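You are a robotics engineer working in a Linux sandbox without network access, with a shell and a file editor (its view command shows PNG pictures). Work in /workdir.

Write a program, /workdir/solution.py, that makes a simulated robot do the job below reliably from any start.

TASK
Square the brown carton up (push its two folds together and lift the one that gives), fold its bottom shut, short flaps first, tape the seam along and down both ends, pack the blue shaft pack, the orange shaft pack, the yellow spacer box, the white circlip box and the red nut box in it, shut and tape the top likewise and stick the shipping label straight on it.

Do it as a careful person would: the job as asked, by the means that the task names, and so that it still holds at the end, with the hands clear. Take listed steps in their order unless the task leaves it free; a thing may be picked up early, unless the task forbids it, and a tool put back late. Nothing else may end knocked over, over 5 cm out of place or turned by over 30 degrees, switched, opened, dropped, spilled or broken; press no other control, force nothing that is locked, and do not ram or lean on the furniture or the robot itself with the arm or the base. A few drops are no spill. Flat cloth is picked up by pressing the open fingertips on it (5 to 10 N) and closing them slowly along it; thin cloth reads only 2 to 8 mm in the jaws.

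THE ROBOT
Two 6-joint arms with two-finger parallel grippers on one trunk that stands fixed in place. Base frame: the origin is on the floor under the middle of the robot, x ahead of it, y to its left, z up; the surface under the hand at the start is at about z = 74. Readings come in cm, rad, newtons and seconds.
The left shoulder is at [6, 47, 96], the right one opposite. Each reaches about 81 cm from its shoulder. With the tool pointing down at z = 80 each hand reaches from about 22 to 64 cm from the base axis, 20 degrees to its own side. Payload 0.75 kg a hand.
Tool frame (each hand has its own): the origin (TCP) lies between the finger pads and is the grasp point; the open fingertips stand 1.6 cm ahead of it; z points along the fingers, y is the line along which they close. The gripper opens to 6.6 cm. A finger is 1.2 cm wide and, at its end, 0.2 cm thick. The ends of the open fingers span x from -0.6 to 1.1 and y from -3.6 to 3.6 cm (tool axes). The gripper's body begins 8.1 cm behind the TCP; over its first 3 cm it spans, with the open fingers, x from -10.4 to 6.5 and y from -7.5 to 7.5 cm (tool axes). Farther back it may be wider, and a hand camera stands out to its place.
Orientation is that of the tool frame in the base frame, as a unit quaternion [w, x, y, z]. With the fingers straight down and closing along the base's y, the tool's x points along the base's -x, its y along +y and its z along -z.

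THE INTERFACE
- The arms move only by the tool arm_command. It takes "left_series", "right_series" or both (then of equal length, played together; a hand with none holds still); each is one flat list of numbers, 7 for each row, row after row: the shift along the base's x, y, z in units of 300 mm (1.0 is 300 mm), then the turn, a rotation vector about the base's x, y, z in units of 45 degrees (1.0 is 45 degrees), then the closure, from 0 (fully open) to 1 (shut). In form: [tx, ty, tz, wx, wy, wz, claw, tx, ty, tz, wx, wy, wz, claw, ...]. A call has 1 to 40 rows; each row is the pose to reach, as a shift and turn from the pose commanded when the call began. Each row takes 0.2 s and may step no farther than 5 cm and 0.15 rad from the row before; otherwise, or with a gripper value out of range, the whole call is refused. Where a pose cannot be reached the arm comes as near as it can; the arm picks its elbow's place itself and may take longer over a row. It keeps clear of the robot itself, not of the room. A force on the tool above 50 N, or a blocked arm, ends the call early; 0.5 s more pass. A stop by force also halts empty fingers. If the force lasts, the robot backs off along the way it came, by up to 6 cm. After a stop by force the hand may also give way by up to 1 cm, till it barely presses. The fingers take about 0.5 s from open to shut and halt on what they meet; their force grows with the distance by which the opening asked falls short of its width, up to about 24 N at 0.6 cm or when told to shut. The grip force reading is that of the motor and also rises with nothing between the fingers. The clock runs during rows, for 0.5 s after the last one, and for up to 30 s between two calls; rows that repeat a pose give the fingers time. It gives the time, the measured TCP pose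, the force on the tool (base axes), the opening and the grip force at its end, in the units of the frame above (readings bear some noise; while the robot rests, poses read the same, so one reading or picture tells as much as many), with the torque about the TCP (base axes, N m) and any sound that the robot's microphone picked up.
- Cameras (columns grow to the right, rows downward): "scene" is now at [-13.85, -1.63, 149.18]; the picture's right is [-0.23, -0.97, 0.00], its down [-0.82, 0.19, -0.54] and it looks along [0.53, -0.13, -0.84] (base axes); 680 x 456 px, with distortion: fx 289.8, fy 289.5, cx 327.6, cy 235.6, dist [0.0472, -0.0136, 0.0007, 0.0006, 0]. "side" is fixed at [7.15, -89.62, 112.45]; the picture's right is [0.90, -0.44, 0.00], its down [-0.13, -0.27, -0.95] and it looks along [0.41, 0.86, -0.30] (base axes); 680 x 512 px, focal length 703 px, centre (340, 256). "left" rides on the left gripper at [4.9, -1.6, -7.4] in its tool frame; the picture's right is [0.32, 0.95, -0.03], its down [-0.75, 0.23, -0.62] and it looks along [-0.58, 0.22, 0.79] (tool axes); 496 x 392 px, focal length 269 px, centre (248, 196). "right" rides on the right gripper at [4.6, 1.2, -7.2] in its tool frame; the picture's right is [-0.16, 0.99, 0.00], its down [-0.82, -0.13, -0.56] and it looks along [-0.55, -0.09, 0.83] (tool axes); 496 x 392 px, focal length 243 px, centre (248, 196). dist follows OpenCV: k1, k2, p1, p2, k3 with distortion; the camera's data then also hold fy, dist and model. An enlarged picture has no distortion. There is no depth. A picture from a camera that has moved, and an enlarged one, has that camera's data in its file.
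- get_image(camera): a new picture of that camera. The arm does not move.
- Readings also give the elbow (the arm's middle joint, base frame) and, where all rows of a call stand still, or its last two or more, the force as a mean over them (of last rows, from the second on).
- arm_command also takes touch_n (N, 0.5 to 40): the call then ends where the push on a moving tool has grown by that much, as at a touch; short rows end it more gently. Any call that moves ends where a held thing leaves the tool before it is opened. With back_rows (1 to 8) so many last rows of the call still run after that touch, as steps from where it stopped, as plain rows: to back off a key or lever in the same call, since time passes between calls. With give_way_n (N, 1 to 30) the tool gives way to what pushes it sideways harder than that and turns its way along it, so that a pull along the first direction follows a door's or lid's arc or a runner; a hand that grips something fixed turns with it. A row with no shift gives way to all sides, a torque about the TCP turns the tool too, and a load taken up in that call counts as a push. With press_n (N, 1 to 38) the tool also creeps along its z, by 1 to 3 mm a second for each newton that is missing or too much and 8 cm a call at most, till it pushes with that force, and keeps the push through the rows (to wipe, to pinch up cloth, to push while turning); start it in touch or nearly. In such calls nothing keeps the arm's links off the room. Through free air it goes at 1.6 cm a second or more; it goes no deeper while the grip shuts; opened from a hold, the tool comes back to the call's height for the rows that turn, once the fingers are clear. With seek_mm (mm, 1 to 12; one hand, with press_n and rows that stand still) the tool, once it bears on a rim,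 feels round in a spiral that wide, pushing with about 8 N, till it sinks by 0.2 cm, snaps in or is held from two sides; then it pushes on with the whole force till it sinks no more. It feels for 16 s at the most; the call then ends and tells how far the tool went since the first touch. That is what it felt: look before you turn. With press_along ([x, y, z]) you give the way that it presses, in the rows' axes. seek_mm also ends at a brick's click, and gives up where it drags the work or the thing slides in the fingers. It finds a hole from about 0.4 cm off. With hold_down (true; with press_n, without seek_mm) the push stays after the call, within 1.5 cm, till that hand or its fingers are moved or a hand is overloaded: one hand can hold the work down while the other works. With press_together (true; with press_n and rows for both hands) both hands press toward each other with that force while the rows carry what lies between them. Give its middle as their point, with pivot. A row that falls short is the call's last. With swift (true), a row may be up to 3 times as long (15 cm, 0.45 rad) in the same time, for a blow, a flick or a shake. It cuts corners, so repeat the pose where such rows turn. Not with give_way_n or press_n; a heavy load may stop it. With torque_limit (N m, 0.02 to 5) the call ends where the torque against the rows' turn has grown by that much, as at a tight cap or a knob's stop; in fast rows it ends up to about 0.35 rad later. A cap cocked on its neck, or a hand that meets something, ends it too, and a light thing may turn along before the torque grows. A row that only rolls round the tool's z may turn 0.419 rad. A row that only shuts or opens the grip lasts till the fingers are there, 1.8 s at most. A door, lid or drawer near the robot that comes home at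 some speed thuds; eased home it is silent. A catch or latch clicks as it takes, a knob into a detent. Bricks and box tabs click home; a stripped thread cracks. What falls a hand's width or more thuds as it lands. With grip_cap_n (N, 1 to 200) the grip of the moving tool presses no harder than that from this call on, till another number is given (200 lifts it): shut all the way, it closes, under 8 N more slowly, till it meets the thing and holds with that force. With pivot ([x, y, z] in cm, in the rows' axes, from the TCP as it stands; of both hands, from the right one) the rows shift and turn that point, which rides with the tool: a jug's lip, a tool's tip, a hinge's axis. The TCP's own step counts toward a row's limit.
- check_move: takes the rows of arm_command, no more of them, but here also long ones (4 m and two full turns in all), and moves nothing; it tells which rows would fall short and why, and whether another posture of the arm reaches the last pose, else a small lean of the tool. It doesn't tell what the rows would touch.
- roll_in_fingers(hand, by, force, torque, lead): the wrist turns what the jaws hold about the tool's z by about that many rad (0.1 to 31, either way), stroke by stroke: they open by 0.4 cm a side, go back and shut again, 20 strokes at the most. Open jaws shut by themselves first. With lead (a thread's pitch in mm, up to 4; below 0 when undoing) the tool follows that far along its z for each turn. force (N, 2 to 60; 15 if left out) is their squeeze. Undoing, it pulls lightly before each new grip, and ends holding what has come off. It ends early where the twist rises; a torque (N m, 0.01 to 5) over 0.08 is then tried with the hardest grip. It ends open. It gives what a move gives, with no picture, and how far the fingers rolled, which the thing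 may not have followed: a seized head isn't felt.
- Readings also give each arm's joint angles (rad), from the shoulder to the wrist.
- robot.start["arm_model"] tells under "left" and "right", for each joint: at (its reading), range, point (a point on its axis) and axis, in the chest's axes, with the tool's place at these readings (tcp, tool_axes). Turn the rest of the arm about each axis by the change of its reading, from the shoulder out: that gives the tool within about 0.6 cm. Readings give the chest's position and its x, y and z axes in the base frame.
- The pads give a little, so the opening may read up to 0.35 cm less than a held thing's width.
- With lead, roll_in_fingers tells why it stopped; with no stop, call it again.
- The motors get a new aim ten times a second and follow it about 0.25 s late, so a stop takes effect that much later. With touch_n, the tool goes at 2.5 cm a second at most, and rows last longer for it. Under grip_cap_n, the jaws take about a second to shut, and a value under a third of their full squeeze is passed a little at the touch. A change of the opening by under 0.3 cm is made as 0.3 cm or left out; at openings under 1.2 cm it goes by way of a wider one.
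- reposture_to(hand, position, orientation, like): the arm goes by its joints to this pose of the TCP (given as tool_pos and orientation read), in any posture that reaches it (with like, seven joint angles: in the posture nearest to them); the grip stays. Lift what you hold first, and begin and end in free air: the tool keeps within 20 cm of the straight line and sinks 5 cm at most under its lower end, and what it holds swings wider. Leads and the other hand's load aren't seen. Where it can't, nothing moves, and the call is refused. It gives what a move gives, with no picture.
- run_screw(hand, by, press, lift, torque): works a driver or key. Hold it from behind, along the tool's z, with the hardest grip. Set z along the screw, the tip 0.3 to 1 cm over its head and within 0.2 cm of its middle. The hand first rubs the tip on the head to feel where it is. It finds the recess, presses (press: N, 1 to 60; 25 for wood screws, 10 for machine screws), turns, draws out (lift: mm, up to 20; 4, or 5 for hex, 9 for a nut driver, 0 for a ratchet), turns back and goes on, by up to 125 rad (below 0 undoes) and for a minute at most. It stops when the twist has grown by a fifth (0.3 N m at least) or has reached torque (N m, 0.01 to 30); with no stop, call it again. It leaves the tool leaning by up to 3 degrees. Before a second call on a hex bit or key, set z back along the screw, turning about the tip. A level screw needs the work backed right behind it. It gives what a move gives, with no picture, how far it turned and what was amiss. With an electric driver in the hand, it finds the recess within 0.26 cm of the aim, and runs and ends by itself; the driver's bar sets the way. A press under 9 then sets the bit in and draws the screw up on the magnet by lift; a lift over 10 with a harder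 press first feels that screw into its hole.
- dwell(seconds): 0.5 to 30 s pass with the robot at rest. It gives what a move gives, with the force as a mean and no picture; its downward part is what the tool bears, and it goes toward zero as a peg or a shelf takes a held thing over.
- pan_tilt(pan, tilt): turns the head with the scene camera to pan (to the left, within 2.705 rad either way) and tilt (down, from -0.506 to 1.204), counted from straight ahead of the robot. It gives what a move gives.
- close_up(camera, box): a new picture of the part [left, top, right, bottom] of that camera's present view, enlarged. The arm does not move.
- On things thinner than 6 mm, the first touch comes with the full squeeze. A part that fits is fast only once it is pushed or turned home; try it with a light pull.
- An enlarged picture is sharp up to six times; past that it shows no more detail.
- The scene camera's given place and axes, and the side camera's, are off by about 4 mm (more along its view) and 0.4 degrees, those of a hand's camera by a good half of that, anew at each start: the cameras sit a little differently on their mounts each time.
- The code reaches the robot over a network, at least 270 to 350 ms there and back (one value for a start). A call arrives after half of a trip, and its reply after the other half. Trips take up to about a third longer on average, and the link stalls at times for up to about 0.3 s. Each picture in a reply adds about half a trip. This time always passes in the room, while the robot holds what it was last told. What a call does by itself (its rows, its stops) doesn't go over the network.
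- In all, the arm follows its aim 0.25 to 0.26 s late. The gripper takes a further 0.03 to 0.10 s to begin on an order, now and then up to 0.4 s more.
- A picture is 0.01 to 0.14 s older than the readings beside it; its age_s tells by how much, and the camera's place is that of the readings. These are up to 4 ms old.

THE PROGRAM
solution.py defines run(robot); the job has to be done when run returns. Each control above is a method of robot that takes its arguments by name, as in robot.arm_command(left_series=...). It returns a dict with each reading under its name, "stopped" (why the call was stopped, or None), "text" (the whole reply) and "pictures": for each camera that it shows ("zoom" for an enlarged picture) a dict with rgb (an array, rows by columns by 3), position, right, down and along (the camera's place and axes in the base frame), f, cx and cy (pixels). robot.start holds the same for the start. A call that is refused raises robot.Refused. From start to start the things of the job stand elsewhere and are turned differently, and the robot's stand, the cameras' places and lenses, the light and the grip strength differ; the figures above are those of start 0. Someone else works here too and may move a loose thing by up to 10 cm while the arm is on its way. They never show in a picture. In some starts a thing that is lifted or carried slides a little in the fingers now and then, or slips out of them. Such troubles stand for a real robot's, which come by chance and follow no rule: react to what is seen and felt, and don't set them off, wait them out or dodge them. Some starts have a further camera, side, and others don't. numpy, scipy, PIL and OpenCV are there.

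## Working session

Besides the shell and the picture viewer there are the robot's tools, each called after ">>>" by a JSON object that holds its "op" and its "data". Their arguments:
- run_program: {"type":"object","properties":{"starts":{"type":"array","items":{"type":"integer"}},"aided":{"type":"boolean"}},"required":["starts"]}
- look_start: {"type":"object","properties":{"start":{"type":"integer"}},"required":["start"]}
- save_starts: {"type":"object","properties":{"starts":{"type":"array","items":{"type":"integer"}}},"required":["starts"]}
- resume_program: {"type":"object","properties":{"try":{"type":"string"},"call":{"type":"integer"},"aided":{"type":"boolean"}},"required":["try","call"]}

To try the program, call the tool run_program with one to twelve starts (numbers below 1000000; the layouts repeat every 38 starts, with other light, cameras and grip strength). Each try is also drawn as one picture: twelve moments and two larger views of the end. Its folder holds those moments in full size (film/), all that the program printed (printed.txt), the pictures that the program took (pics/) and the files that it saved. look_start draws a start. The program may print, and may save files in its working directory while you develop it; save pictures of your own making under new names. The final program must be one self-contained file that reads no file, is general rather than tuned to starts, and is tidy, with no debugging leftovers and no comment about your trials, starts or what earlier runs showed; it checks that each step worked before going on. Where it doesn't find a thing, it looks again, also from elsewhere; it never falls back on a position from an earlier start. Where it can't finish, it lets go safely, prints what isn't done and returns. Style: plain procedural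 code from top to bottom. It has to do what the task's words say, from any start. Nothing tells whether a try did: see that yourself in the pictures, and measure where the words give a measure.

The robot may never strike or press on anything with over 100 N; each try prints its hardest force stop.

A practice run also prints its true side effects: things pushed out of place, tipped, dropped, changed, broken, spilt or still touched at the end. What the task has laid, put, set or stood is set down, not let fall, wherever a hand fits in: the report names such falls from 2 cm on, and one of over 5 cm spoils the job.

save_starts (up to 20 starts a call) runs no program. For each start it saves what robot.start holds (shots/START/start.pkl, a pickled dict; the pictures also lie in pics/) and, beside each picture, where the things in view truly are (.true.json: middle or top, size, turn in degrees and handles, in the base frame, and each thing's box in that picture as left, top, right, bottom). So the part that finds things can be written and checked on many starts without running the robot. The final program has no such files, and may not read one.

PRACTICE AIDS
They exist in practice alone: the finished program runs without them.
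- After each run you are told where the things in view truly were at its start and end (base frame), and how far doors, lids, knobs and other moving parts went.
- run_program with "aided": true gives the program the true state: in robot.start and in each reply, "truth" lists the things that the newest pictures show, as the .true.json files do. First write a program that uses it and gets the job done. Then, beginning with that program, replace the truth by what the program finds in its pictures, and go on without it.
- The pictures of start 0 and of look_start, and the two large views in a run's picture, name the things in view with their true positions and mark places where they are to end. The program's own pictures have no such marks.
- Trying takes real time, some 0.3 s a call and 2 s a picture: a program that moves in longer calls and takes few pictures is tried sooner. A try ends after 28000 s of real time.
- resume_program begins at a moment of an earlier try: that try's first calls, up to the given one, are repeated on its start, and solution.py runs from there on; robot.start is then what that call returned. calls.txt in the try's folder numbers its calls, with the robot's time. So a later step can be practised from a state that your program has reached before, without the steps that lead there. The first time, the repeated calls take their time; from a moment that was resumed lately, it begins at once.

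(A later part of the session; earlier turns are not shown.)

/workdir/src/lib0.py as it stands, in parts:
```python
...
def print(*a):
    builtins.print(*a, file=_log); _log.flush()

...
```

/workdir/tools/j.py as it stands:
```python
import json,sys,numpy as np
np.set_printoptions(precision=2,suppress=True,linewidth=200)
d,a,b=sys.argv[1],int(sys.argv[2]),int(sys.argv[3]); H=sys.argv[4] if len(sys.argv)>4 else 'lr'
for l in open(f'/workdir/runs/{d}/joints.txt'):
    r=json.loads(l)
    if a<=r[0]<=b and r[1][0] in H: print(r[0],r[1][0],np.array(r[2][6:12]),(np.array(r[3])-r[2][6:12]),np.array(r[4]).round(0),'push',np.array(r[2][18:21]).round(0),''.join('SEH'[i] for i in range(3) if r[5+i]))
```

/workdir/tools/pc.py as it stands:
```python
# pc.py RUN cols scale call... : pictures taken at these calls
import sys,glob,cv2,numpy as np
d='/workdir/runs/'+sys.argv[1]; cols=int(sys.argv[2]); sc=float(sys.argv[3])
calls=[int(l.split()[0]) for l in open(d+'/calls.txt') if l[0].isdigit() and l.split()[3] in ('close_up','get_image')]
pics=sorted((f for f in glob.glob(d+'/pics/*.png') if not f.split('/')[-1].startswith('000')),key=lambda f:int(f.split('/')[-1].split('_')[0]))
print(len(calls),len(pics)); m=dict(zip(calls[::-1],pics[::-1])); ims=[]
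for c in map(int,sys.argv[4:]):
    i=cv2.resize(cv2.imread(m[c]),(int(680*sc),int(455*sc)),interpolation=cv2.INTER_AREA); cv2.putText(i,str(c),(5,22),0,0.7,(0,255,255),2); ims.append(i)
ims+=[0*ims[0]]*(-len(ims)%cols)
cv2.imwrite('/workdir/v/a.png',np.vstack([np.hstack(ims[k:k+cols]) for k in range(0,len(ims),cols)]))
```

View /workdir/runs/151_start289338/film.png

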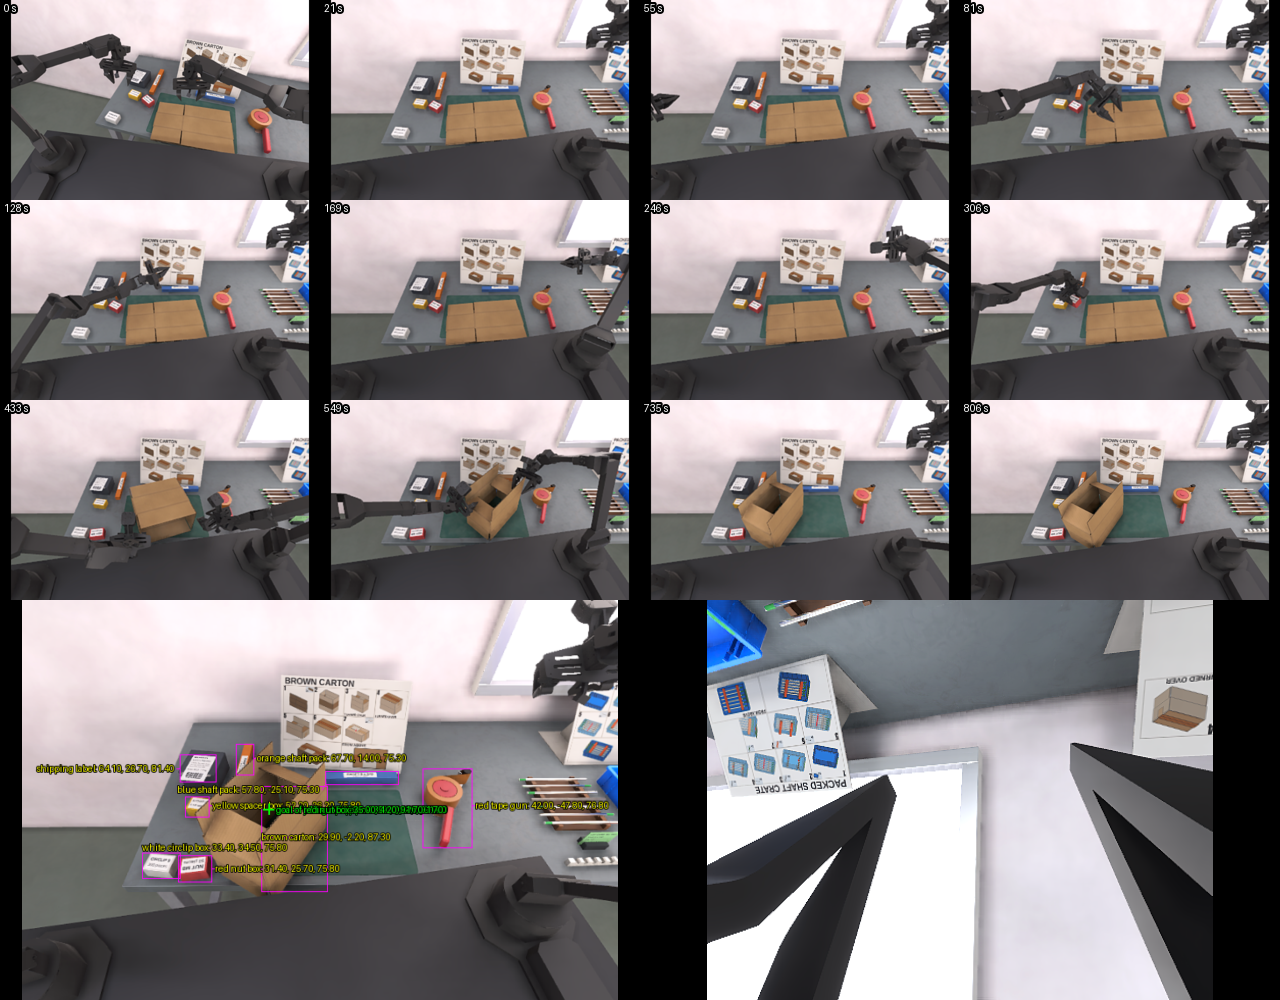

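```bash
cd /workdir && sed -n 68,93p runs/151_start289338/log.txt | cut -c1-330; sed -n 236,275p runs/151_start289338/calls.txt | cut -c1-220; ls runs/151_start289338/pics | tail -30 | tr '\n' ' '; grep -l 'RETRY finger' runs/151_*/log.txt; grep behind runs/151_*/log.txt | awk '$NF>1'
```

```text
229 CKPT shutting and taping its bottom t 508.40 cpu 45.51
230 carton fit [ 37.41 -16.69 -52.49  89.87  -0.04  -3.78   1.    -3.44] 0.80 0.63
233 carton fit [ 37.42 -16.7  -52.47  89.91   0.04  -3.85   0.98  -3.08] 0.79 0.69
235 creased l p [32.23 -9.83 91.46] dp [ 0.16 -0.09  0.76] dR [-0.7 -0.6 -0.1] F [ 0.4 -2.9  6.7] w 5.58
235 creased r p [ 42.59 -23.44  91.  ] dp [-0.15  0.2   0.31] dR [0.3 0.4 0.1] F [1.6 1.2 7.1] w 5.64
236 CKPT creased t 535.70 cpu 48.95
239 carton fit [ 37.49 -16.58 -52.12  89.1    0.1   44.52   0.85  55.  ] 0.84 0.82
242 ! (stopped in row 14 (left hand): the arm was blocked (hand on something outside); the commanded pose is now the measured one)
245 carton fit [ 37.77 -16.68 -49.15  91.87   1.68  46.32   9.87  55.  ] 0.78 0.59
245 leaving r p [ 39.47 -28.04  94.73] dp [-0.29  0.46  0.18] dR [ 0.2 -0.6  1.2] F [-11.7   3.4   5.1] w 6.54
245 behind right 1.10
249 carton fit [ 36.17 -14.66 -45.6   90.75   4.28  44.88   8.72  55.  ] 0.82 0.61
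249 leaving l p [34.74 -4.91 94.34] dp [-0.15 -0.02 -0.22] dR [-0.3  0.4 -0.1] F [  5.2 -10.   -0.8] w 6.6
249 behind left 2.84
249 RETRY finger caught
252 carton fit [ 34.74 -12.52 -38.02  90.22   4.57   8.89   6.15  55.  ] 0.83 0.55
252 leaving l p [32.41 -2.13 93.32] dp [-0.31 -0.   -0.17] dR [-0.5  0.3 -0.6] F [ 4.3 -7.2 -2.2] w 6.6
252 behind left 3.14
252 RETRY finger caught
253 TROUBLE stopped in row 14 (left hand): the arm was blocked (hand on something outside); the commanded pose is now the measured one (seal:2157 fold_shut:1759 draw_long_flaps_over:1690 along:1508 move:511 follow:379 go_on_after:408)
253 CKPT trouble t 573.90 cpu 53.07
268 carton fit [ 35.65 -11.39 -36.29 111.39   3.43  14.23  23.7   55.  ] 0.21 0.21
269 carton fit [ 40.6   -0.49 -38.54  86.59  -0.    23.16   3.3   38.  ] 0.34 0.34
270 carton fit [ 40.47  -0.35 -38.66  86.15   0.    22.26   3.95  38.  ] 0.33 0.33
270 TROUBLE the carton is not as expected (seal:2146 tape_on_top_and_left_end:2119 see_standing:1479 fit_carton:1235)
270 CKPT trouble t 604.80 cpu 73.36
236 535.7 s arm_command
237 540.0 s arm_command
238 543.0 s arm_command
239 543.4 s close_up
240 547.2 s arm_command
241 549.1 s arm_command
242 552.6 s arm_command
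243 554.1 s arm_command
244 555.8 s arm_command
245 556.2 s close_up
246 559.7 s arm_command
247 561.2 s arm_command
248 562.9 s arm_command
249 563.2 s close_up
250 567.2 s arm_command
251 569.2 s arm_command
252 569.6 s close_up
253 573.9 s arm_command
254 574.3 s close_up
255 576.4 s arm_command
256 577.6 s arm_command
257 579.3 s arm_command
258 580.4 s reposture_to
259 587.4 s arm_command
260 588.7 s arm_command
261 590.4 s arm_command
262 591.5 s reposture_to
263 598.8 s arm_command
264 600.1 s arm_command
265 601.8 s arm_command
266 603.0 s arm_command
267 604.8 s arm_command
268 605.1 s close_up
269 609.8 s close_up
270 625.3 s close_up
271 626.7 s close_up
272 628.8 s arm_command
273 630.0 s arm_command
274 631.8 s arm_command
275 633.1 s arm_command
339_zoom.json 339_zoom.png 340_zoom.json 340_zoom.png 341_zoom.json 341_zoom.png 343_zoom.json 343_zoom.png 353_zoom.json 353_zoom.png 354_zoom.json 354_zoom.png 355_zoom.json 355_zoom.png 356_zoom.json 356_zoom.png 367_zoom.json 367_zoom.png 368_zoom.json 368_zoom.png 369_zoom.json 369_zoom.png 370_zoom.json 370_zoom.png 381_zoom.json 381_zoom.png 382_zoom.json 382_zoom.png 383_zoom.json 383_zoom.png runs/151_start289338/log.txt
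runs/151_start422341/log.txt
runs/151_start289338/log.txt:245 behind right 1.10
runs/151_start289338/log.txt:249 behind left 2.84
runs/151_start289338/log.txt:252 behind left 3.14
runs/151_start422341/log.txt:217 behind right 3.03
```

```bash
cd /workdir && cat prog/n_run.py prog/g_carry.py
```

```text
# ------------------------------------------------------------------ the job

def back_away(hand):
    """Draws a hand back from what it is near, as far as that goes on a straight line."""
    with contextlib.suppress(Trouble):
        for _ in range(4):
            if clearance(hand, arms[hand]["joints"][None], arms[hand]["opening"])[0] < 2.5:
                withdraw(hand, 5)


def free_hand(hand):
    """Puts back what a hand still holds, lets go of the rest and parks the arm."""
    name = arms[hand]["holds"]
    if name and gripped(hand, name) and carried_frame(hand)[0][2] > things[name][0][2] + 1:
        back_away(hand)
        put_down(hand, things[name])
    else:
        if name:
            note_place(name, lying_under(name, carried_frame(hand)))
        release(hand, min(float(reading(hand, "width")) + 2.5, FULL_OPENING))
    back_away(hand)
    park(hand)


def free_hands():
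    """Brings both hands clear after a step has gone wrong."""
    for action in [lambda: exert(left=0 * Z, right=0 * Z)] + [functools.partial(free_hand, hand) for hand in HANDS[::-1] * 2]:
        try:
            action()
        except Trouble as trouble:
            note("RECOVERY", str(trouble))  # dev
            print(f"While clearing the hands: {trouble}.")


def run(robot):
    wake_up(robot)
    steps = [("finding the things", survey),
             ("making room", make_room),
             ("squaring the carton up", square_up),
             ("standing it on its top", stand_up),
             ("laying the tape gun ready", lambda: slide_gun([GUN_SLANT])),
             ("bringing the carton to the taping place", lambda: carry_by_flaps(world["taping place"])),
             ("shutting and taping its bottom", seal),
             ("bringing it to the packing place", lambda: carry_by_ends(world["packing place"])),
             ("turning it over", lambda: carry_by_ends(world["packing place"], 1)),
             ("spreading its flaps", splay_flaps),
             *[(f"packing the {name}", functools.partial(pack, name)) for name in PACKS + BOXES],
             ("bringing it back to the taping place", lambda: carry_by_flaps(world["taping place"])),
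             ("shutting and taping its top", seal),
             ("putting the tape gun back", put_gun_back),
             ("sticking the label on", stick_label)]
    failures = 0
    steps = dev_steps(steps)  # dev
    while steps and failures < 8:
        try:
            steps[0][1]()
            steps, failures = steps[1:], 0
            DEV["left"] = len(steps); ckpt(steps[0][0] if steps else "DONE")  # dev
        except Trouble as trouble:
            dev_trouble(trouble)  # dev
            print(f"Trouble in {steps[0][0]}: {trouble}.")
            failures += 1
            free_hands()
    if steps:
        print("Not done: " + ", ".join(title for title, _ in steps) + ".")
# ------------------------------------------------------------------ carrying the carton

def standing_frame(x, y, yaw):
    """Middle and axes of the standing carton: on its open flaps or, once it is turned over, on its bottom."""
    return np.array([x, y, world["table"] + MAT + (HINGE_HEIGHTS[0] + FLAP if world["lower flaps"] == OPEN else CARTON_HALF[2])]), turn(Z, yaw)


def note_standing(place):
    things[CARTON] = (*standing_frame(*place), CARTON_HALF)
    solids[CARTON] = carton_blocks(*standing_frame(*place), world["upper flaps"], world["lower flaps"])


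@contextlib.contextmanager
def carton_imagined(place, upper, lower):
    """For planning ahead, takes the carton to stand at this place with these flaps."""
    present = things[CARTON], solids[CARTON], world["upper flaps"], world["lower flaps"]
    world.update({"upper flaps": upper, "lower flaps": lower})
    note_standing(place)
    yield
    things[CARTON], solids[CARTON], world["upper flaps"], world["lower flaps"] = present


def stands_at(place):
    return shift_between(things[CARTON], (*standing_frame(*place), CARTON_HALF)) < 4


def see_standing(*likely_flaps, spread=12.0, least=0.57):
    """Looks at the standing carton; gives its middle, u and w, and notes the angles of its corner and upper flaps."""
    middle, axes, _ = things[CARTON]
    numbers = fit_carton(lambda n: carton_blocks(*standing_frame(*n[:3]), np.minimum(n[4:], 92), world["lower flaps"], n[3]),
                         [np.array([*middle[:2], yaw_of(axes[:, 0]), 90, *flaps]) for flaps in likely_flaps or [world["upper flaps"]]],
                         [2, 2, 8, 3 if world["lower flaps"] == OPEN else 0.5] + [spread] * 4, least)
    things[CARTON] = middle, axes, _ = (*standing_frame(*numbers[:3]), CARTON_HALF)
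    world["corner angle"], world["upper flaps"] = numbers[3], np.minimum(numbers[4:], 90)
    return middle, axes[:, 0], axes[:, 1]


def see_shut():
    return see_standing(SHUT, spread=0.01, least=0.65)


def come_to_carton(plan, see=see_standing):
    """Takes hands to the start of the routes that plan() gives as {hand: poses}; anew if the carton was moved meanwhile."""
    for _ in range(4):
        routes, (middle, axes, half) = plan(), things[CARTON]
        for hand in routes:
            travel(hand, routes[hand])
        if axes[2, 2] > 0.5:
            see()
        else:
            see_lying(middle - HALF_LENGTH * axes[:, 0], axes[:, 0], [90])
        if shift_between(things[CARTON], (middle, axes, half)) < 0.8:
            return routes
    raise Trouble("the carton does not keep still")


def along(routes, first, last, **how):
    """Moves the hands along a stretch of {hand: poses}."""
    move(**how, **{hand: poses[first:last] for hand, poses in routes.items()})


def on_short_flap(hand, middle, axes, pitch, splay, back=0.0, opening=0.0):
    """The pose in which a hand pinches the upper short flap on its side, clear of the far flap."""
    flap = turn(Y, -SIDE[hand] * splay)
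    fingers = flap @ turn(X, -pitch) @ tool(-Z, x=-Y)
    tip = [-SIDE[hand] * END, np.interp(pitch, [0, 25, 37, 49], [0, 3, 1.8, 0]), HINGE_HEIGHTS[1]] + 4.9 * flap[:, 2]
    return middle + axes @ (tip + back * fingers[:, 2] / fingers[2, 2]), axes @ fingers, opening


def carrying_route(hand, carton, goal, pitch, splay):
    """Poses that come at a short flap, lift the carton, stand it at the goal and leave it."""
    (middle, axes), lift = carton[:2], 0.5 if world["packed"] else 1.5
    start, tilt = np.array([*middle[:2], yaw_of(axes[:, 0])]), 90 * (axes[2, 2] < 0.5)
    frames = [(middle + lift * Z, axes)]
    for t in np.linspace(0.1, 1, 10):
        place, level = standing_frame(*(start + t * (goal - start)))
        c, s = cos_sin(tilt * (1 - t))
        tipped, half = level @ turn(X, tilt * (1 - t)), [*CARTON_HALF[:2], HINGE_HEIGHTS[0] + FLAP]
        off_platform = max(PLATFORM_FRONT + 1.5 - corners_of(place, tipped, half)[:, 0].min(), 0)
        frames.append((place + off_platform * X + (lift + half[1] * s + half[2] * (c - 1)) * Z, tipped))
    return ([on_short_flap(hand, middle, axes, pitch, splay, back, 5.8) for back in (4.6, 0)]
            + [on_short_flap(hand, *frame, pitch, splay) for frame in frames + [standing_frame(*goal)]]
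            + [on_short_flap(hand, *standing_frame(*goal), angle, splay, back, 4.5) for angle, back in ((pitch, 0), (min(pitch, -10), 5.5))])


def flap_grips():
    """Pitches and splays to pinch a short flap at, the easiest first."""
    best_pitch = 25 if things[CARTON][1][2, 2] < 0.5 else -5
    return sorted(itertools.product(range(-29, 50, 6), (10, 16, 4)), key=lambda grip: abs(grip[0] - best_pitch) + 3 * abs(grip[1] - 10))


def reaches_flap(hand, carton):
    """Whether a hand could do its part in standing up a carton that lies with this middle and these axes."""
    return most_room(hand, flap_grips(), functools.partial(carrying_route, hand, carton, world["packing place"]), AT_WORK, -1)[0] > -9


def carry_by_flaps(goal):
    """Takes the lying or standing carton by its short flaps and stands it at the goal (x, y, yaw)."""
    def route_of(hand):
        route = functools.partial(carrying_route, hand, things[CARTON], goal)
        return route(*roomiest(hand, flap_grips(), route, AT_WORK))

    routes = come_to_carton(lambda: {hand: route_of(hand) for hand in HANDS})
    along(routes, 1, 2)
    set_jaws(0, HANDS)
    show("pinch")  # dev
    if min(reading(hand, "width") for hand in HANDS) < 0.12:
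        along({hand: poses[1::-1] for hand, poses in routes.items()}, 0, None)
        raise Trouble("a flap is not in the jaws")
    along(routes, 2, 3, step=0.4, push=dict.fromkeys(HANDS, 1.4 * len(world["packed"]) * Z))
    along(routes, 3, -3, step=1.5, swing=5)
    show("carried"); look("scene"); angles()  # dev
    along(routes, -3, -2, step=0.4, push=dict.fromkeys(HANDS, 0 * Z))
    along(routes, -2, -1, hold=2)
    along(routes, -1, None)
    note_standing(goal)
    see_standing()


def swing_end_nearer(hand):
    """Turns one end of the lying carton toward the robot by its flap. This is pinched low, or the fingers would catch the flap above."""
    def swung(angle):
        (middle, axes, _), swing = things[CARTON], turn(Z, SIDE[hand] * angle)
        return middle + 5 * SIDE[hand] * (axes - swing @ axes)[:, 0] - 2.5 * Z, swing @ axes

    def route(pitch):
        return [on_short_flap(hand, *swung(angle), pitch, 0, back, opening) for angle, back, opening
                in ((0, 4.6, 5.8), (0, 0, 5.8), (7, 0, 0), (14, 0, 0), (14, 0, 4.5), (14, 4.6, 4.5))]

    routes = come_to_carton(lambda: {hand: route(*roomiest(hand, zip((25, 31, 19, 37, 43, 49)), route, AT_WORK))})
    along(routes, 1, 2)
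    set_jaws(0, [hand])
    along(routes, 2, 4, step=0.6, swing=3)
    set_jaws(4.5, [hand])
    look("scene"); angles("swung")  # dev
    along(routes, 5, None)
    middle, axes = swung(14)
    see_lying(middle - HALF_LENGTH * axes[:, 0], axes[:, 0], [90])


def stand_up():
    """Stands the lying carton on its top. If a hand does not reach its flap, the other one first turns the carton toward it."""
    for hand in HANDS * 3:
        if not reaches_flap(hand, things[CARTON]):
            note("SWING", OTHER[hand])  # dev
            swing_end_nearer(OTHER[hand])
    carry_by_flaps(world["packing place"])
```

```bash
cd /workdir && python3 tools/pc.py 151_start289338 3 0.62 239 245 249 252 254 268; sed -n '/^215/,/^224/p' runs/151_start422341/log.txt | cut -c1-200; grep -n -E '^2(0[5-9]|1[0-9]|2[0-4]) ' runs/151_start422341/log.txt | cut -c1-200; python3 tools/j.py 151_start289338 240 253 l | cut -c1-220
```

```text
121 121
60:206 carton fit [ 38.23 -17.25 -50.64  87.43  -0.13  44.66  -0.2   55.  ] 0.93 0.93
61:209 carton fit [ 38.24 -17.25 -50.63  87.45  -0.1   44.57  -0.24  55.  ] 0.93 0.92
62:212 rolled l p [35.68 -8.9  94.92] dp [-0.48 -0.13 -0.32] dR [-1.2  2.6  1. ] F [-5.  13.9 24.3] w 6.31
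63:212 rolled r p [ 40.35 -25.58  95.06] dp [ 0.04  0.16 -0.18] dR [ 1.6 -2.3  1.7] F [-7.6 -2.2 19.1] w 6.38
64:213 closed l p [35.2  -8.44 93.11] dp [-0.02 -0.22 -0.21] dR [ 0.5 -0.7 -0.3] F [  6.1 -12.5  13.5] w 2.28
65:213 closed r p [ 41.11 -25.4   93.43] dp [-0.15  0.87  0.11] dR [0.9 0.3 0.7] F [-11.2   4.   13.9] w 2.29
66:214 carton fit [ 38.13 -17.1  -54.1   92.27  70.    90.    73.1   90.  ] 0.93 0.70
67:214 CKPT  t 490.90 cpu 53.72
68:217 carton fit [ 38.11 -17.49 -53.02  92.47  70.    89.89  71.96  90.  ] 0.92 0.69
69:217 leaving r p [ 40.15 -25.14  95.56] dp [-1.    2.58 -0.13] dR [1.4 0.4 2.7] F [-19.4  21.6  -6. ] w 6.55
70:217 behind right 3.03
71:217 RETRY finger caught
72:220 carton fit [ 38.21 -17.38 -52.94  92.16  42.36  86.95  73.22  90.  ] 0.98 0.73
73:220 leaving r p [ 40.03 -29.13  95.09] dp [-0.16  0.32  0.21] dR [ 0.5 -0.5  0.6] F [-12.    2.5   3.4] w 6.55
74:220 behind right 0.34
75:222 carton fit [ 38.22 -17.36 -52.87  92.02  39.16  86.89  73.34  90.  ] 0.91 0.73
76:224 astride r p [ 40.69 -20.24  95.05] dp [-0.11  0.19  0.58] dR [ 0.4  0.1 -0.4] F [ 1.7 -0.9 10.1] w 6.6
240 l [ 1.09  0.44  1.78 -2.3   0.2   2.12] [-0.01 -0.02 -0.    0.01  0.   -0.  ] [ 1.  5. 11.] push [0. 0. 0.] E
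241 l [ 1.09  0.44  1.78 -2.3   0.2   2.12] [-0.01 -0.01  0.    0.03  0.01  0.03] [ 6.  0. 27.] push [  0.   0. -26.] E
242 l [ 1.12  0.43  1.7  -1.86  0.17  0.9 ] [-0.02 -0.01  0.01 -0.02 -0.01  0.31] [0. 1. 3.] push [ -3.  -2. -26.] SE
247 l [ 1.13  0.43  1.72 -1.8   0.24  1.23] [-0. -0.  0.  0.  0.  0.] [ 3. -0.  7.] push [0. 0. 0.] 
248 l [ 1.15  0.35  1.82 -1.88  0.26  1.33] [ 0.    0.    0.   -0.03 -0.    0.03] [  5. -10.  -1.] push [0. 0. 0.] 
250 l [ 1.17  0.36  1.86 -1.9   0.34  1.84] [-0.01  0.    0.01 -0.03 -0.01  0.03] [ 3. -0.  6.] push [0. 0. 0.] 
251 l [ 1.2   0.3   1.96 -1.93  0.37  1.89] [ 0.   -0.    0.01 -0.05 -0.    0.05] [ 4. -7. -2.] push [0. 0. 0.] 
253 l [ 1.43  0.15  2.17 -1.67  0.65  1.86] [-0.    0.01  0.01 -0.02 -0.01  0.02] [ 2. -8. -1.] push [0. 0. 0.] 
```

View /workdir/v/a.png

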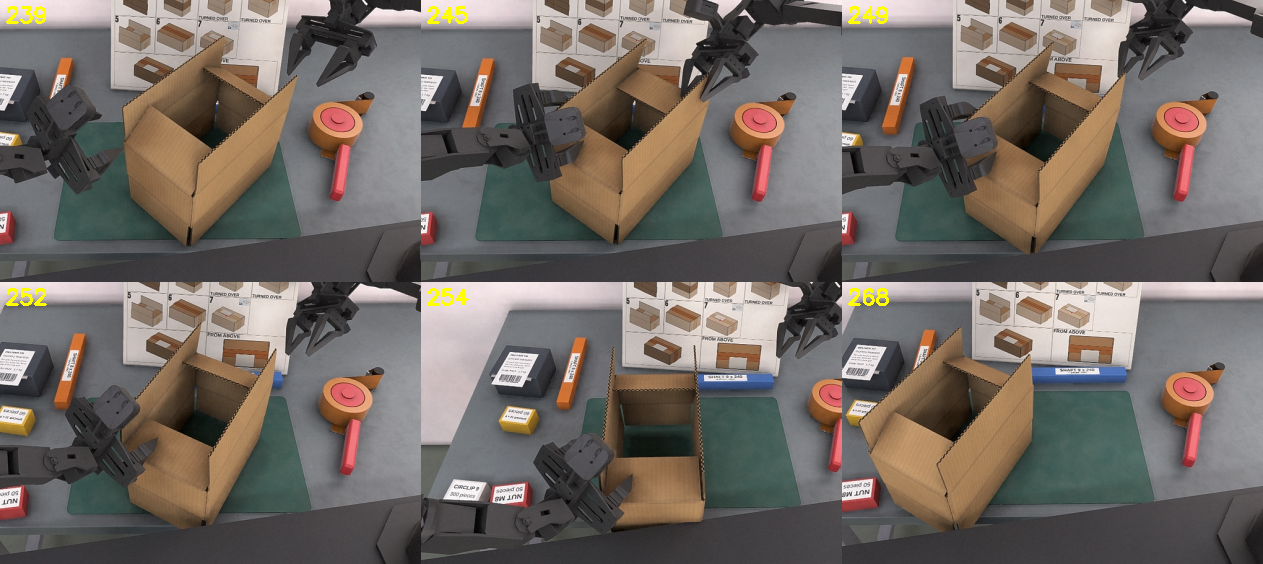

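```bash
cd /workdir && cat tools/pc.py; python3 - <<'E'
import glob,re,cv2,numpy as np
run='runs/151_start289338'
calls=[l.split() for l in open(run+'/calls.txt')]
pc=[int(c[0]) for c in calls if c[-1] in('close_up','get_image')]
fs=sorted([f for f in glob.glob(run+'/pics/*.png') if not f.split('/')[-1].startswith('000')],key=lambda f:int(f.split('/')[-1].split('_')[0]))
m=dict(zip(pc,fs[-len(pc):]))
ims=[]
for c,(x,y) in ((245,(230,210)),(249,(210,210)),(252,(200,260)),(254,(290,310))):
    im=cv2.imread(m[c]); print(im.shape)
    ims.append(cv2.resize(im[y-90:y+90,x-110:x+110],None,fx=2.9,fy=2.9,interpolation=cv2.INTER_CUBIC))
cv2.imwrite('v/b.png',np.vstack([np.hstack(ims[:2]),np.hstack(ims[2:])]))
E
```

```text
# pc.py RUN cols scale call... : pictures taken at these calls
import sys,glob,cv2,numpy as np
d='/workdir/runs/'+sys.argv[1]; cols=int(sys.argv[2]); sc=float(sys.argv[3])
calls=[int(l.split()[0]) for l in open(d+'/calls.txt') if l[0].isdigit() and l.split()[3] in ('close_up','get_image')]
pics=sorted((f for f in glob.glob(d+'/pics/*.png') if not f.split('/')[-1].startswith('000')),key=lambda f:int(f.split('/')[-1].split('_')[0]))
print(len(calls),len(pics)); m=dict(zip(calls[::-1],pics[::-1])); ims=[]
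for c in map(int,sys.argv[4:]):
    i=cv2.resize(cv2.imread(m[c]),(int(680*sc),int(455*sc)),interpolation=cv2.INTER_AREA); cv2.putText(i,str(c),(5,22),0,0.7,(0,255,255),2); ims.append(i)
ims+=[0*ims[0]]*(-len(ims)%cols)
cv2.imwrite('/workdir/v/a.png',np.vstack([np.hstack(ims[k:k+cols]) for k in range(0,len(ims),cols)]))
(455, 680, 3)
(455, 680, 3)
(455, 680, 3)
(455, 680, 3)
```

View /workdir/v/b.png

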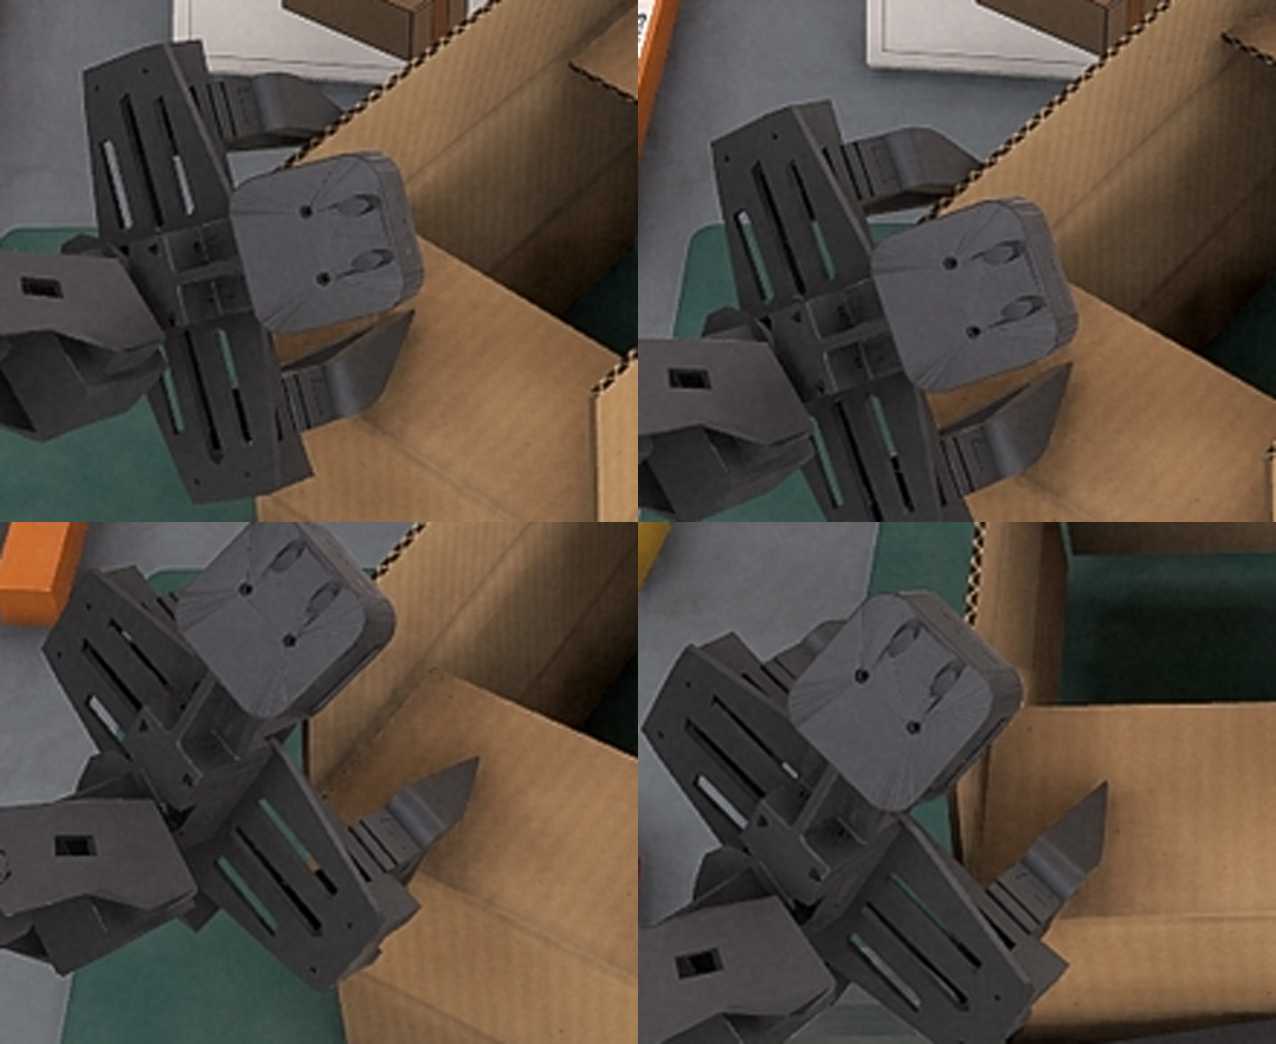

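```bash
cd /workdir; ls exp; cat exp/stick3.py; cat prog/dev.py
```

```text
all.py
crack.py
e1.py
e10.py
e11.py
e12.py
e13.py
e14.py
e15.py
e16.py
e17.py
e18.py
e19.py
e2.py
e20.py
e21.py
e22.py
e23.py
e24.py
e25.py
e26.py
e27.py
e28.py
e29.py
e3.py
e30.py
e31.py
e32.py
e33.py
e34.py
e35.py
e36.py
e37.py
e38.py
e39.py
e4.py
e40.py
e41.py
e42.py
e43.py
e44.py
e45.py
e46.py
e47.py
e48.py
e49.py
e5.py
e50.py
e6.py
e7.py
e8.py
e9.py
f1.py
f10.py
f11.py
f12.py
f13.py
f2.py
f3.py
f4.py
f5.py
f6.py
f7.py
f8.py
f9.py
go.py
one.py
probe.py
probe2.py
probe3.py
probe4.py
roll.py
sol_124.py
sol_134.py
sol_146dev.py
sq.py
sq2.py
sq3.py
stick1.py
stick2.py
stick3.py
t.py
t1.py
x.py
def adopt(robot):
    link['readings']={k:v for k,v in robot.start.items() if k.startswith(HANDS)}
    for h in HANDS:
        let_go_of_load(h); take_stock(h); a=arms[h]; a['opening']=min(reading(h,'width'),6.6); a['push']=0*Z
def job(robot):
    adopt(robot); h='left'
    p,R,_=pose_sent(h); q,Q,_=astride_long_flap(h,80,4.5,0.35,0); m,ax,half=things[CARTON]
    T=turn(Z,yaw_of(R[:,2])-yaw_of(Q[:,2])); things[CARTON]=(p+T@(m-q),T@ax,half); note('frame',things[CARTON][0],np.degrees(vector_of(R@(T@Q).T)))
    look('scene'); angles('start')
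    for roll in (80,45,20):
        route = [astride_long_flap(h, roll, 4.5, up, back) for up, back in ((0.35, 0), (4.5 / 8.5, 0), (0.75, 2.5), (1.2, 8))]
        c0=np.array(DEV['truth'][CARTON]['centre'])
        move(step=0.4, swing=4, hold=1, **{h: route[:1]}); look('scene'); angles('rolled'); show()
        move(step=1, **{h: route[1:3]}); look('scene'); angles('back'); show()
        d=(np.array(DEV['truth'][CARTON]['centre'])-c0)*FLAT; things[CARTON]=(things[CARTON][0]+d,*things[CARTON][1:])
        if length(d)<1.2: break
    move(step=1, **{h: route[3:]}); look('scene'); angles('out'); show()


# ---- dev only
import pickle, base64, json, builtins, time, traceback, zlib
np.set_printoptions(precision=2, suppress=True, linewidth=220)
DEV = {'n': 0, 'truth': {}, 'clock': 0}
_log = open('log.txt', 'w'); _jl = open('joints.txt', 'w')
def _f(a):
    if isinstance(a, (float, np.floating)): return f'{a:.2f}'
    if isinstance(a, dict): return '{' + ' '.join(f'{k}:{_f(v)}' for k, v in a.items()) + '}'
    if isinstance(a, (list, tuple)): return '(' + ' '.join(_f(v) for v in a) + ')'
    return str(a)
def note(*a): builtins.print(DEV['n'], *map(_f, a), file=_log, flush=True)
def dev_reply(control, r):
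    DEV['n'] += 1; DEV['clock'] = r.get('clock', DEV['clock'])
    link['sounds'] = link.get('sounds', '') + ' '.join(re.findall(r'heard.*', r['text']))
    for t in r.get('truth') or []: DEV['truth'][t['name']] = dict(t, n=DEV['n'])
    if control not in ('get_image', 'close_up', 'pan_tilt'):
        extra = [l[:170] for l in r['text'].split('\n') if l and not l.startswith(('clock', 'left_', 'right_', 'chest', 'head', 'left joints', 'right joints', 'stops so far'))]
        if extra: note('!', extra)
def dev_moved(hand, row, stop, options):
    builtins.print(json.dumps([DEV['n'], hand, list(row), list(joints_now(hand)), list(reading(hand, 'wrist_force')), bool(stop), bool(arms[hand]['exact']), bool(arms[hand]['holds'])]), file=_jl, flush=True)
    if np.abs(joints_now(hand) - row[6:12]).max() > 0.3 and not stop: note('OFF POSTURE', hand, joints_now(hand), row[6:12])
def dev_unreachable(hand, cut):
    o = postures_for(hand, cut[0], cut[1]); m = joint_margin(o); k = m.max(1).argmin()
    note('UNREACHABLE', hand, 'now', arms[hand]['joints'], 'worst', k, len(o), cut[0][k], o[k, 0], o[k, 1], 'first', o[0, 0], 'last', o[-1, 0])
def dev_state(): return dict(arms=arms, world=world, solids=solids, things=things, DEV=DEV, link={k: v for k, v in link.items() if k != 'robot'})
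def ckpt(name=''):
    pickle.dump(dev_state(), open(f"state_{DEV['n']}.pkl", 'wb')); note('CKPT', name, 't', DEV['clock'], 'cpu', time.process_time())
def dev_resume(robot):
    s = pickle.loads(zlib.decompress(base64.b64decode(STATE)))
    for k, v in s.items(): globals()[k].update(v)
    link['robot'] = robot
    for h in HANDS:
        if 'weight' not in arms[h]: let_go_of_load(h)
        if 'aim' not in arms[h]: arms[h]['aim'] = arms[h]['joints'] - joint_lag(h, arms[h]['joints'], arms[h]['way'])
    world.setdefault('packed', {}); world.setdefault('weights', dict(LIKELY_WEIGHTS)); world.setdefault('corner angle', 2.0)
    if 'mat' not in world: note_table(np.array([42.1, -8.5, world['table']]), turn(Z, -94.6))
    globals()['wake_up'] = lambda robot: None
    if not things:
        old = dict(solids); solids.clear()
        for n, b in old.items():
            if n != 'feeder': note_place(n, b)
def dev_view(tag, view, **more):
    v = dict(view); v['rgb'] = cv2.imencode('.png', view['rgb'])[1]
    pickle.dump(dict(tag=tag, view={k: x for k, x in v.items() if k == 'rgb' or np.size(x) < 50}, **dev_state(), **more), open(f"view_{DEV['n']:04d}_{tag}.pkl", 'wb'))
def show(tag='', hands=HANDS):
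    for h in hands:
        p, R = pose_now(h); pc, Rc, _ = pose_sent(h)
        note(tag, h[0], 'p', p, 'dp', p - pc, 'dR', np.degrees(vector_of(R @ Rc.T)).round(1), 'F', reading(h, 'wrist_force'), 'w', reading(h, 'width'))
def angles(tag=''):
    T = DEV['truth']; c = T.get('brown carton')
    if c: note(tag, 'carton', c['centre'], c['yaw'], c['tilt'], '' if c['n'] == DEV['n'] else '(old)', {k[13:].replace(' flap', '').replace('bottom', 'B').replace('top', 'T').replace(' ', ''): str(t['now']) for k, t in sorted(T.items()) if 'now' in t and t['n'] == DEV['n'] and min(abs(t['now']), abs(t['now'] - 90)) > 1.5})
def dev_main(robot, job):
    try:
        if STATE: dev_resume(robot)
        for t in robot.start.get('truth') or []: DEV['truth'][t['name']] = dict(t, n=DEV['n'])
        job(robot)
    except Exception as e:
        note('CRASH', type(e).__name__, str(e)[:250], [f'{f.name}:{f.lineno}' for f in traceback.extract_tb(e.__traceback__)][1:])
        if 'Rb' in str(type(robot)): raise
    ckpt('end')
def dev_spotted(name, view, fit):
    t = DEV['truth'].get(name.replace('white ship', 'ship')); m, ax, half = things[name]; e = ''
    if t and t['n'] == DEV['n']:
        c = np.array(t['centre']) + (8 * heading(t['yaw']) + 0.3 * Z if name == CARTON else 0); d = m - c
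        e = ('err', d - DEV.get('gauge', 0), round((yaw_of(ax[:, 0]) - t['yaw'] + 45) % 90 - 45, 1))
        if name == CARTON and world['table felt'] and 'gauge' not in DEV: DEV['gauge'] = d
    if world['table felt']: note('spotted', name, view['camera'], fit[0], fit[1], m, round(yaw_of(ax[:, 0]), 1), *e)
def dev_gun(tag):
    look_closely(corners_of(*things[CARTON]), 25); g = DEV['truth'].get(GUN); snd = (link['sounds'].count('rip'), 'snap' * link['sounds'].count('snap'))
    M, B, _ = things[CARTON]; p, R = pose_now('right'); pc, Rc, _ = pose_sent('right'); w = arms['right']['working point']; c = DEV['truth'][CARTON]
    c = np.array(c['centre']) + DEV['gauge'] + 8.2 * heading(c['yaw'] + 90); r = ''
    if g and g['n'] == DEV['n']:
        C = np.array(g['centre']); d = unit(np.array(g['handles'][0]) - C); m, ax = carried_frame('right')
        z = unit(ax[:, 2] - d * (ax[:, 2] @ d)); a = -turn(z, -10.4) @ d; r = (C + 14.5 * a - 5.15 * np.cross(z, a) + DEV['gauge'] - M) @ B
    note(tag, 'true', r, 'model', (p + R @ w - M) @ B, 'sent', (pc + Rc @ w - M) @ B, 'w', reading('right', 'width'), 'carton', (c - M) @ B, *snd)
def dev_off(name, block):
    t = DEV['truth'].get(name.replace('white ship', 'ship'))
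    return ('off', (block[0] - t['centre'] - DEV['gauge']) @ block[1]) if t and t['n'] == DEV['n'] else ''
def dev_inside(hand):
    dev_view('inside', look(hand)); M, B, _ = things[CARTON]
    note('inside', [(n.split()[0], (t['centre'] + DEV['gauge'] - M) @ B, t['yaw'], t.get('tilt')) for n in PACKS + BOXES + ('shipping label',) for t in [DEV['truth'].get(n)] if t and t['n'] == DEV['n'] and length(t['centre'] - M) < 16])
def dev_steps(steps): return steps[len(steps) - DEV.get('left', len(steps)):]
def dev_trouble(e):
    note('TROUBLE', str(e)[:250], [f'{f.name}:{f.lineno}' for f in traceback.extract_tb(e.__traceback__)][1:]); ckpt('trouble')
    DEV['troubles'] = DEV.get('troubles', 0) + 1
    if 'Rb' in str(type(link['robot'])) or DEV['troubles'] > DEV.get('allow', 7): raise e
    dev_view('trouble', look_closely(np.array([45, 0, 78]), 32))
def dev_label(tag):
    p = pose_now('left')[0] if tag != 'stuck' else things[CARTON][0]
    dev_view('label', look_closely(p, 14)); t = DEV['truth'].get('shipping label'); M, B, _ = things[CARTON]
    if t and t['n'] == DEV['n']: note('label', tag, (t['centre'] + DEV['gauge'] - M) @ B, t['yaw'], t['tilt'], t['foot_top_z'] - M[2], 'carton', yaw_of(B[:, 0]))
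```

```bash
cd /workdir && sed -n 1,135p prog/a_core.py
```

```text
"""Squares a carton up, shuts and tapes its bottom, packs it, shuts and tapes its top, and labels it.

Lengths are in cm, forces in newtons and angles in degrees, but joint angles in rad.
A hand's pose is (point between the fingertips, tool axes as columns, opening).
A carton's axes are u (along it, toward the right arm), w (across it, away from the robot) and Z.
"""
import contextlib
import functools
import heapq
import itertools
import re

import cv2
import numpy as np
from scipy.optimize import least_squares
from scipy.spatial import cKDTree
from scipy.spatial.transform import Rotation

X, Y, Z = np.eye(3)
FLAT = np.array([1.0, 1.0, 0.0])
CUBE = np.array(list(itertools.product((-1.0, 1.0), repeat=3)))
HANDS = ("left", "right")
OTHER = {"left": "right", "right": "left"}
SIDE = {"left": 1.0, "right": -1.0}

link = {}     # the robot and its latest readings
arms = {}     # for each hand: where it was sent, how it is calibrated and what it holds
world = {}    # what has been found out about the workplace
things = {}   # where each thing was last seen, as a block: (middle, axes, half sizes)
solids = {}   # what the arms keep clear of: name -> list of blocks


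class Trouble(Exception):
    """A step did not work out."""


# ------------------------------------------------------------------ geometry

def unit(v):
    return np.asarray(v, float) / np.linalg.norm(v, axis=-1, keepdims=True)


def length(v):
    return np.linalg.norm(v, axis=-1)


def cos_sin(angle):
    return np.cos(np.radians(angle)), np.sin(np.radians(angle))


def matrix_of(rotation_vector):
    return Rotation.from_rotvec(rotation_vector).as_matrix()


def vector_of(rotation_matrix):
    return Rotation.from_matrix(rotation_matrix).as_rotvec()


def turn(axis, angle):
    return matrix_of(unit(axis) * np.radians(angle))


def angle_between(a, b):
    """Angle in rad between two sets of axes."""
    return np.arccos(np.clip(((a * b).sum((-1, -2)) - 1) / 2, -1, 1))


def heading(yaw):
    return np.array([*cos_sin(yaw), 0.0])


def yaw_of(direction):
    return np.degrees(np.arctan2(direction[1], direction[0]))


def corners_of(middle, axes, half):
    return middle + CUBE * half @ axes.T


def shift_between(block, other):
    """How far the corner of a block that moves most is from its place in the other."""
    return length(corners_of(*block) - corners_of(*other)).max()


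def in_frame(frame, tip, fingers, opening):
    """A pose that is given in the own frame of a thing."""
    return frame[0] + frame[1] @ tip, frame[1] @ fingers, opening


def lean(toward, angle):
    """Straight down, swung toward a level direction."""
    c, s = cos_sin(angle)
    return s * unit(toward) - c * Z


def tool(z, x=None, y=None):
    """Tool axes with the fingers along z and with x or y as near as can be to the one given."""
    z = unit(z)
    x = unit(np.cross(y, z) if x is None else x - z * (z @ x))
    return np.column_stack([x, np.cross(z, x), z])


# ------------------------------------------------------------------ the arms' model

UPPER_ARM, FOREARM, ELBOW_KINK = 30.59, 30.0, 0.196
TCP_TO_TIP = np.array([0.25, 0.0, 1.6])
WRIST_TO_TIP = TCP_TO_TIP + 19.97 * Z
FULL_OPENING = 6.6
PLATFORM_FRONT, PLATFORM_TOP = 18.0, 83.5
JOINT_LOW = np.array([-3.054, -1.815, 0.58, -3.054, -1.832, -3.054])
JOINT_HIGH = np.array([3.054, 1.221, 3.0, 3.054, 2.199, 3.054])
JOINT_STIFFNESS = np.array([200.0, 250.0, 420.0, 110.0, 200.0, 20.0])
LOAD_FRICTION = np.array([0, 0.52, 0, 0, 0, 0])
AS_BUILT = np.zeros(11)   # a calibration: six joint offsets, the shoulder's shift and its tilt

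# Balls (x, y, z from the fingertips, radius) that fill a finger and the rest of the left hand.
FINGER_BALLS = np.array([[0, 0.2, -0.4, 0.45], [0, 0.6, -2.6, 1.0], [-0.2, 1.1, -5.2, 1.7], [-0.2, 1.2, -7.8, 2.2]])
HAND_BALLS = np.array([[x, y, -11.0, 1.35] for x in (-2.2, 1.8) for y in (-6.2, -4.1, -1.6, 1.6, 4.1, 6.2)] + [[-0.2, y, -11.0, 1.35] for y in (-6.2, 6.2)]
                      + [[4.6, -1.2, -9.6, 1.6], [-9.3, 0, -13.2, 3.0], [-4.5, 0, -15.5, 3.0],
                         [0, 0, -14.5, 3.3], [0, 0, -18.0, 3.3], [0, 0, -21.6, 3.5]])
FOREARM_BALLS = np.array([[0.22, 5.0], [0.45, 3.5], [0.65, 3.0], [0.82, 3.0], [1.0, 4.0]])   # share of the way to the elbow, radius


def shoulder(hand):
    return np.array([6.0, 47.0 * SIDE[hand], 96.0])


def joint_turn(axis, angles):
    i, j = (axis + 1) % 3, (axis + 2) % 3
    m = np.zeros(np.shape(angles) + (3, 3))
    m[..., axis, axis] = 1
    m[..., i, i] = m[..., j, j] = np.cos(angles)
    m[..., j, i] = np.sin(angles)
    m[..., i, j] = -m[..., j, i]
    return m
```

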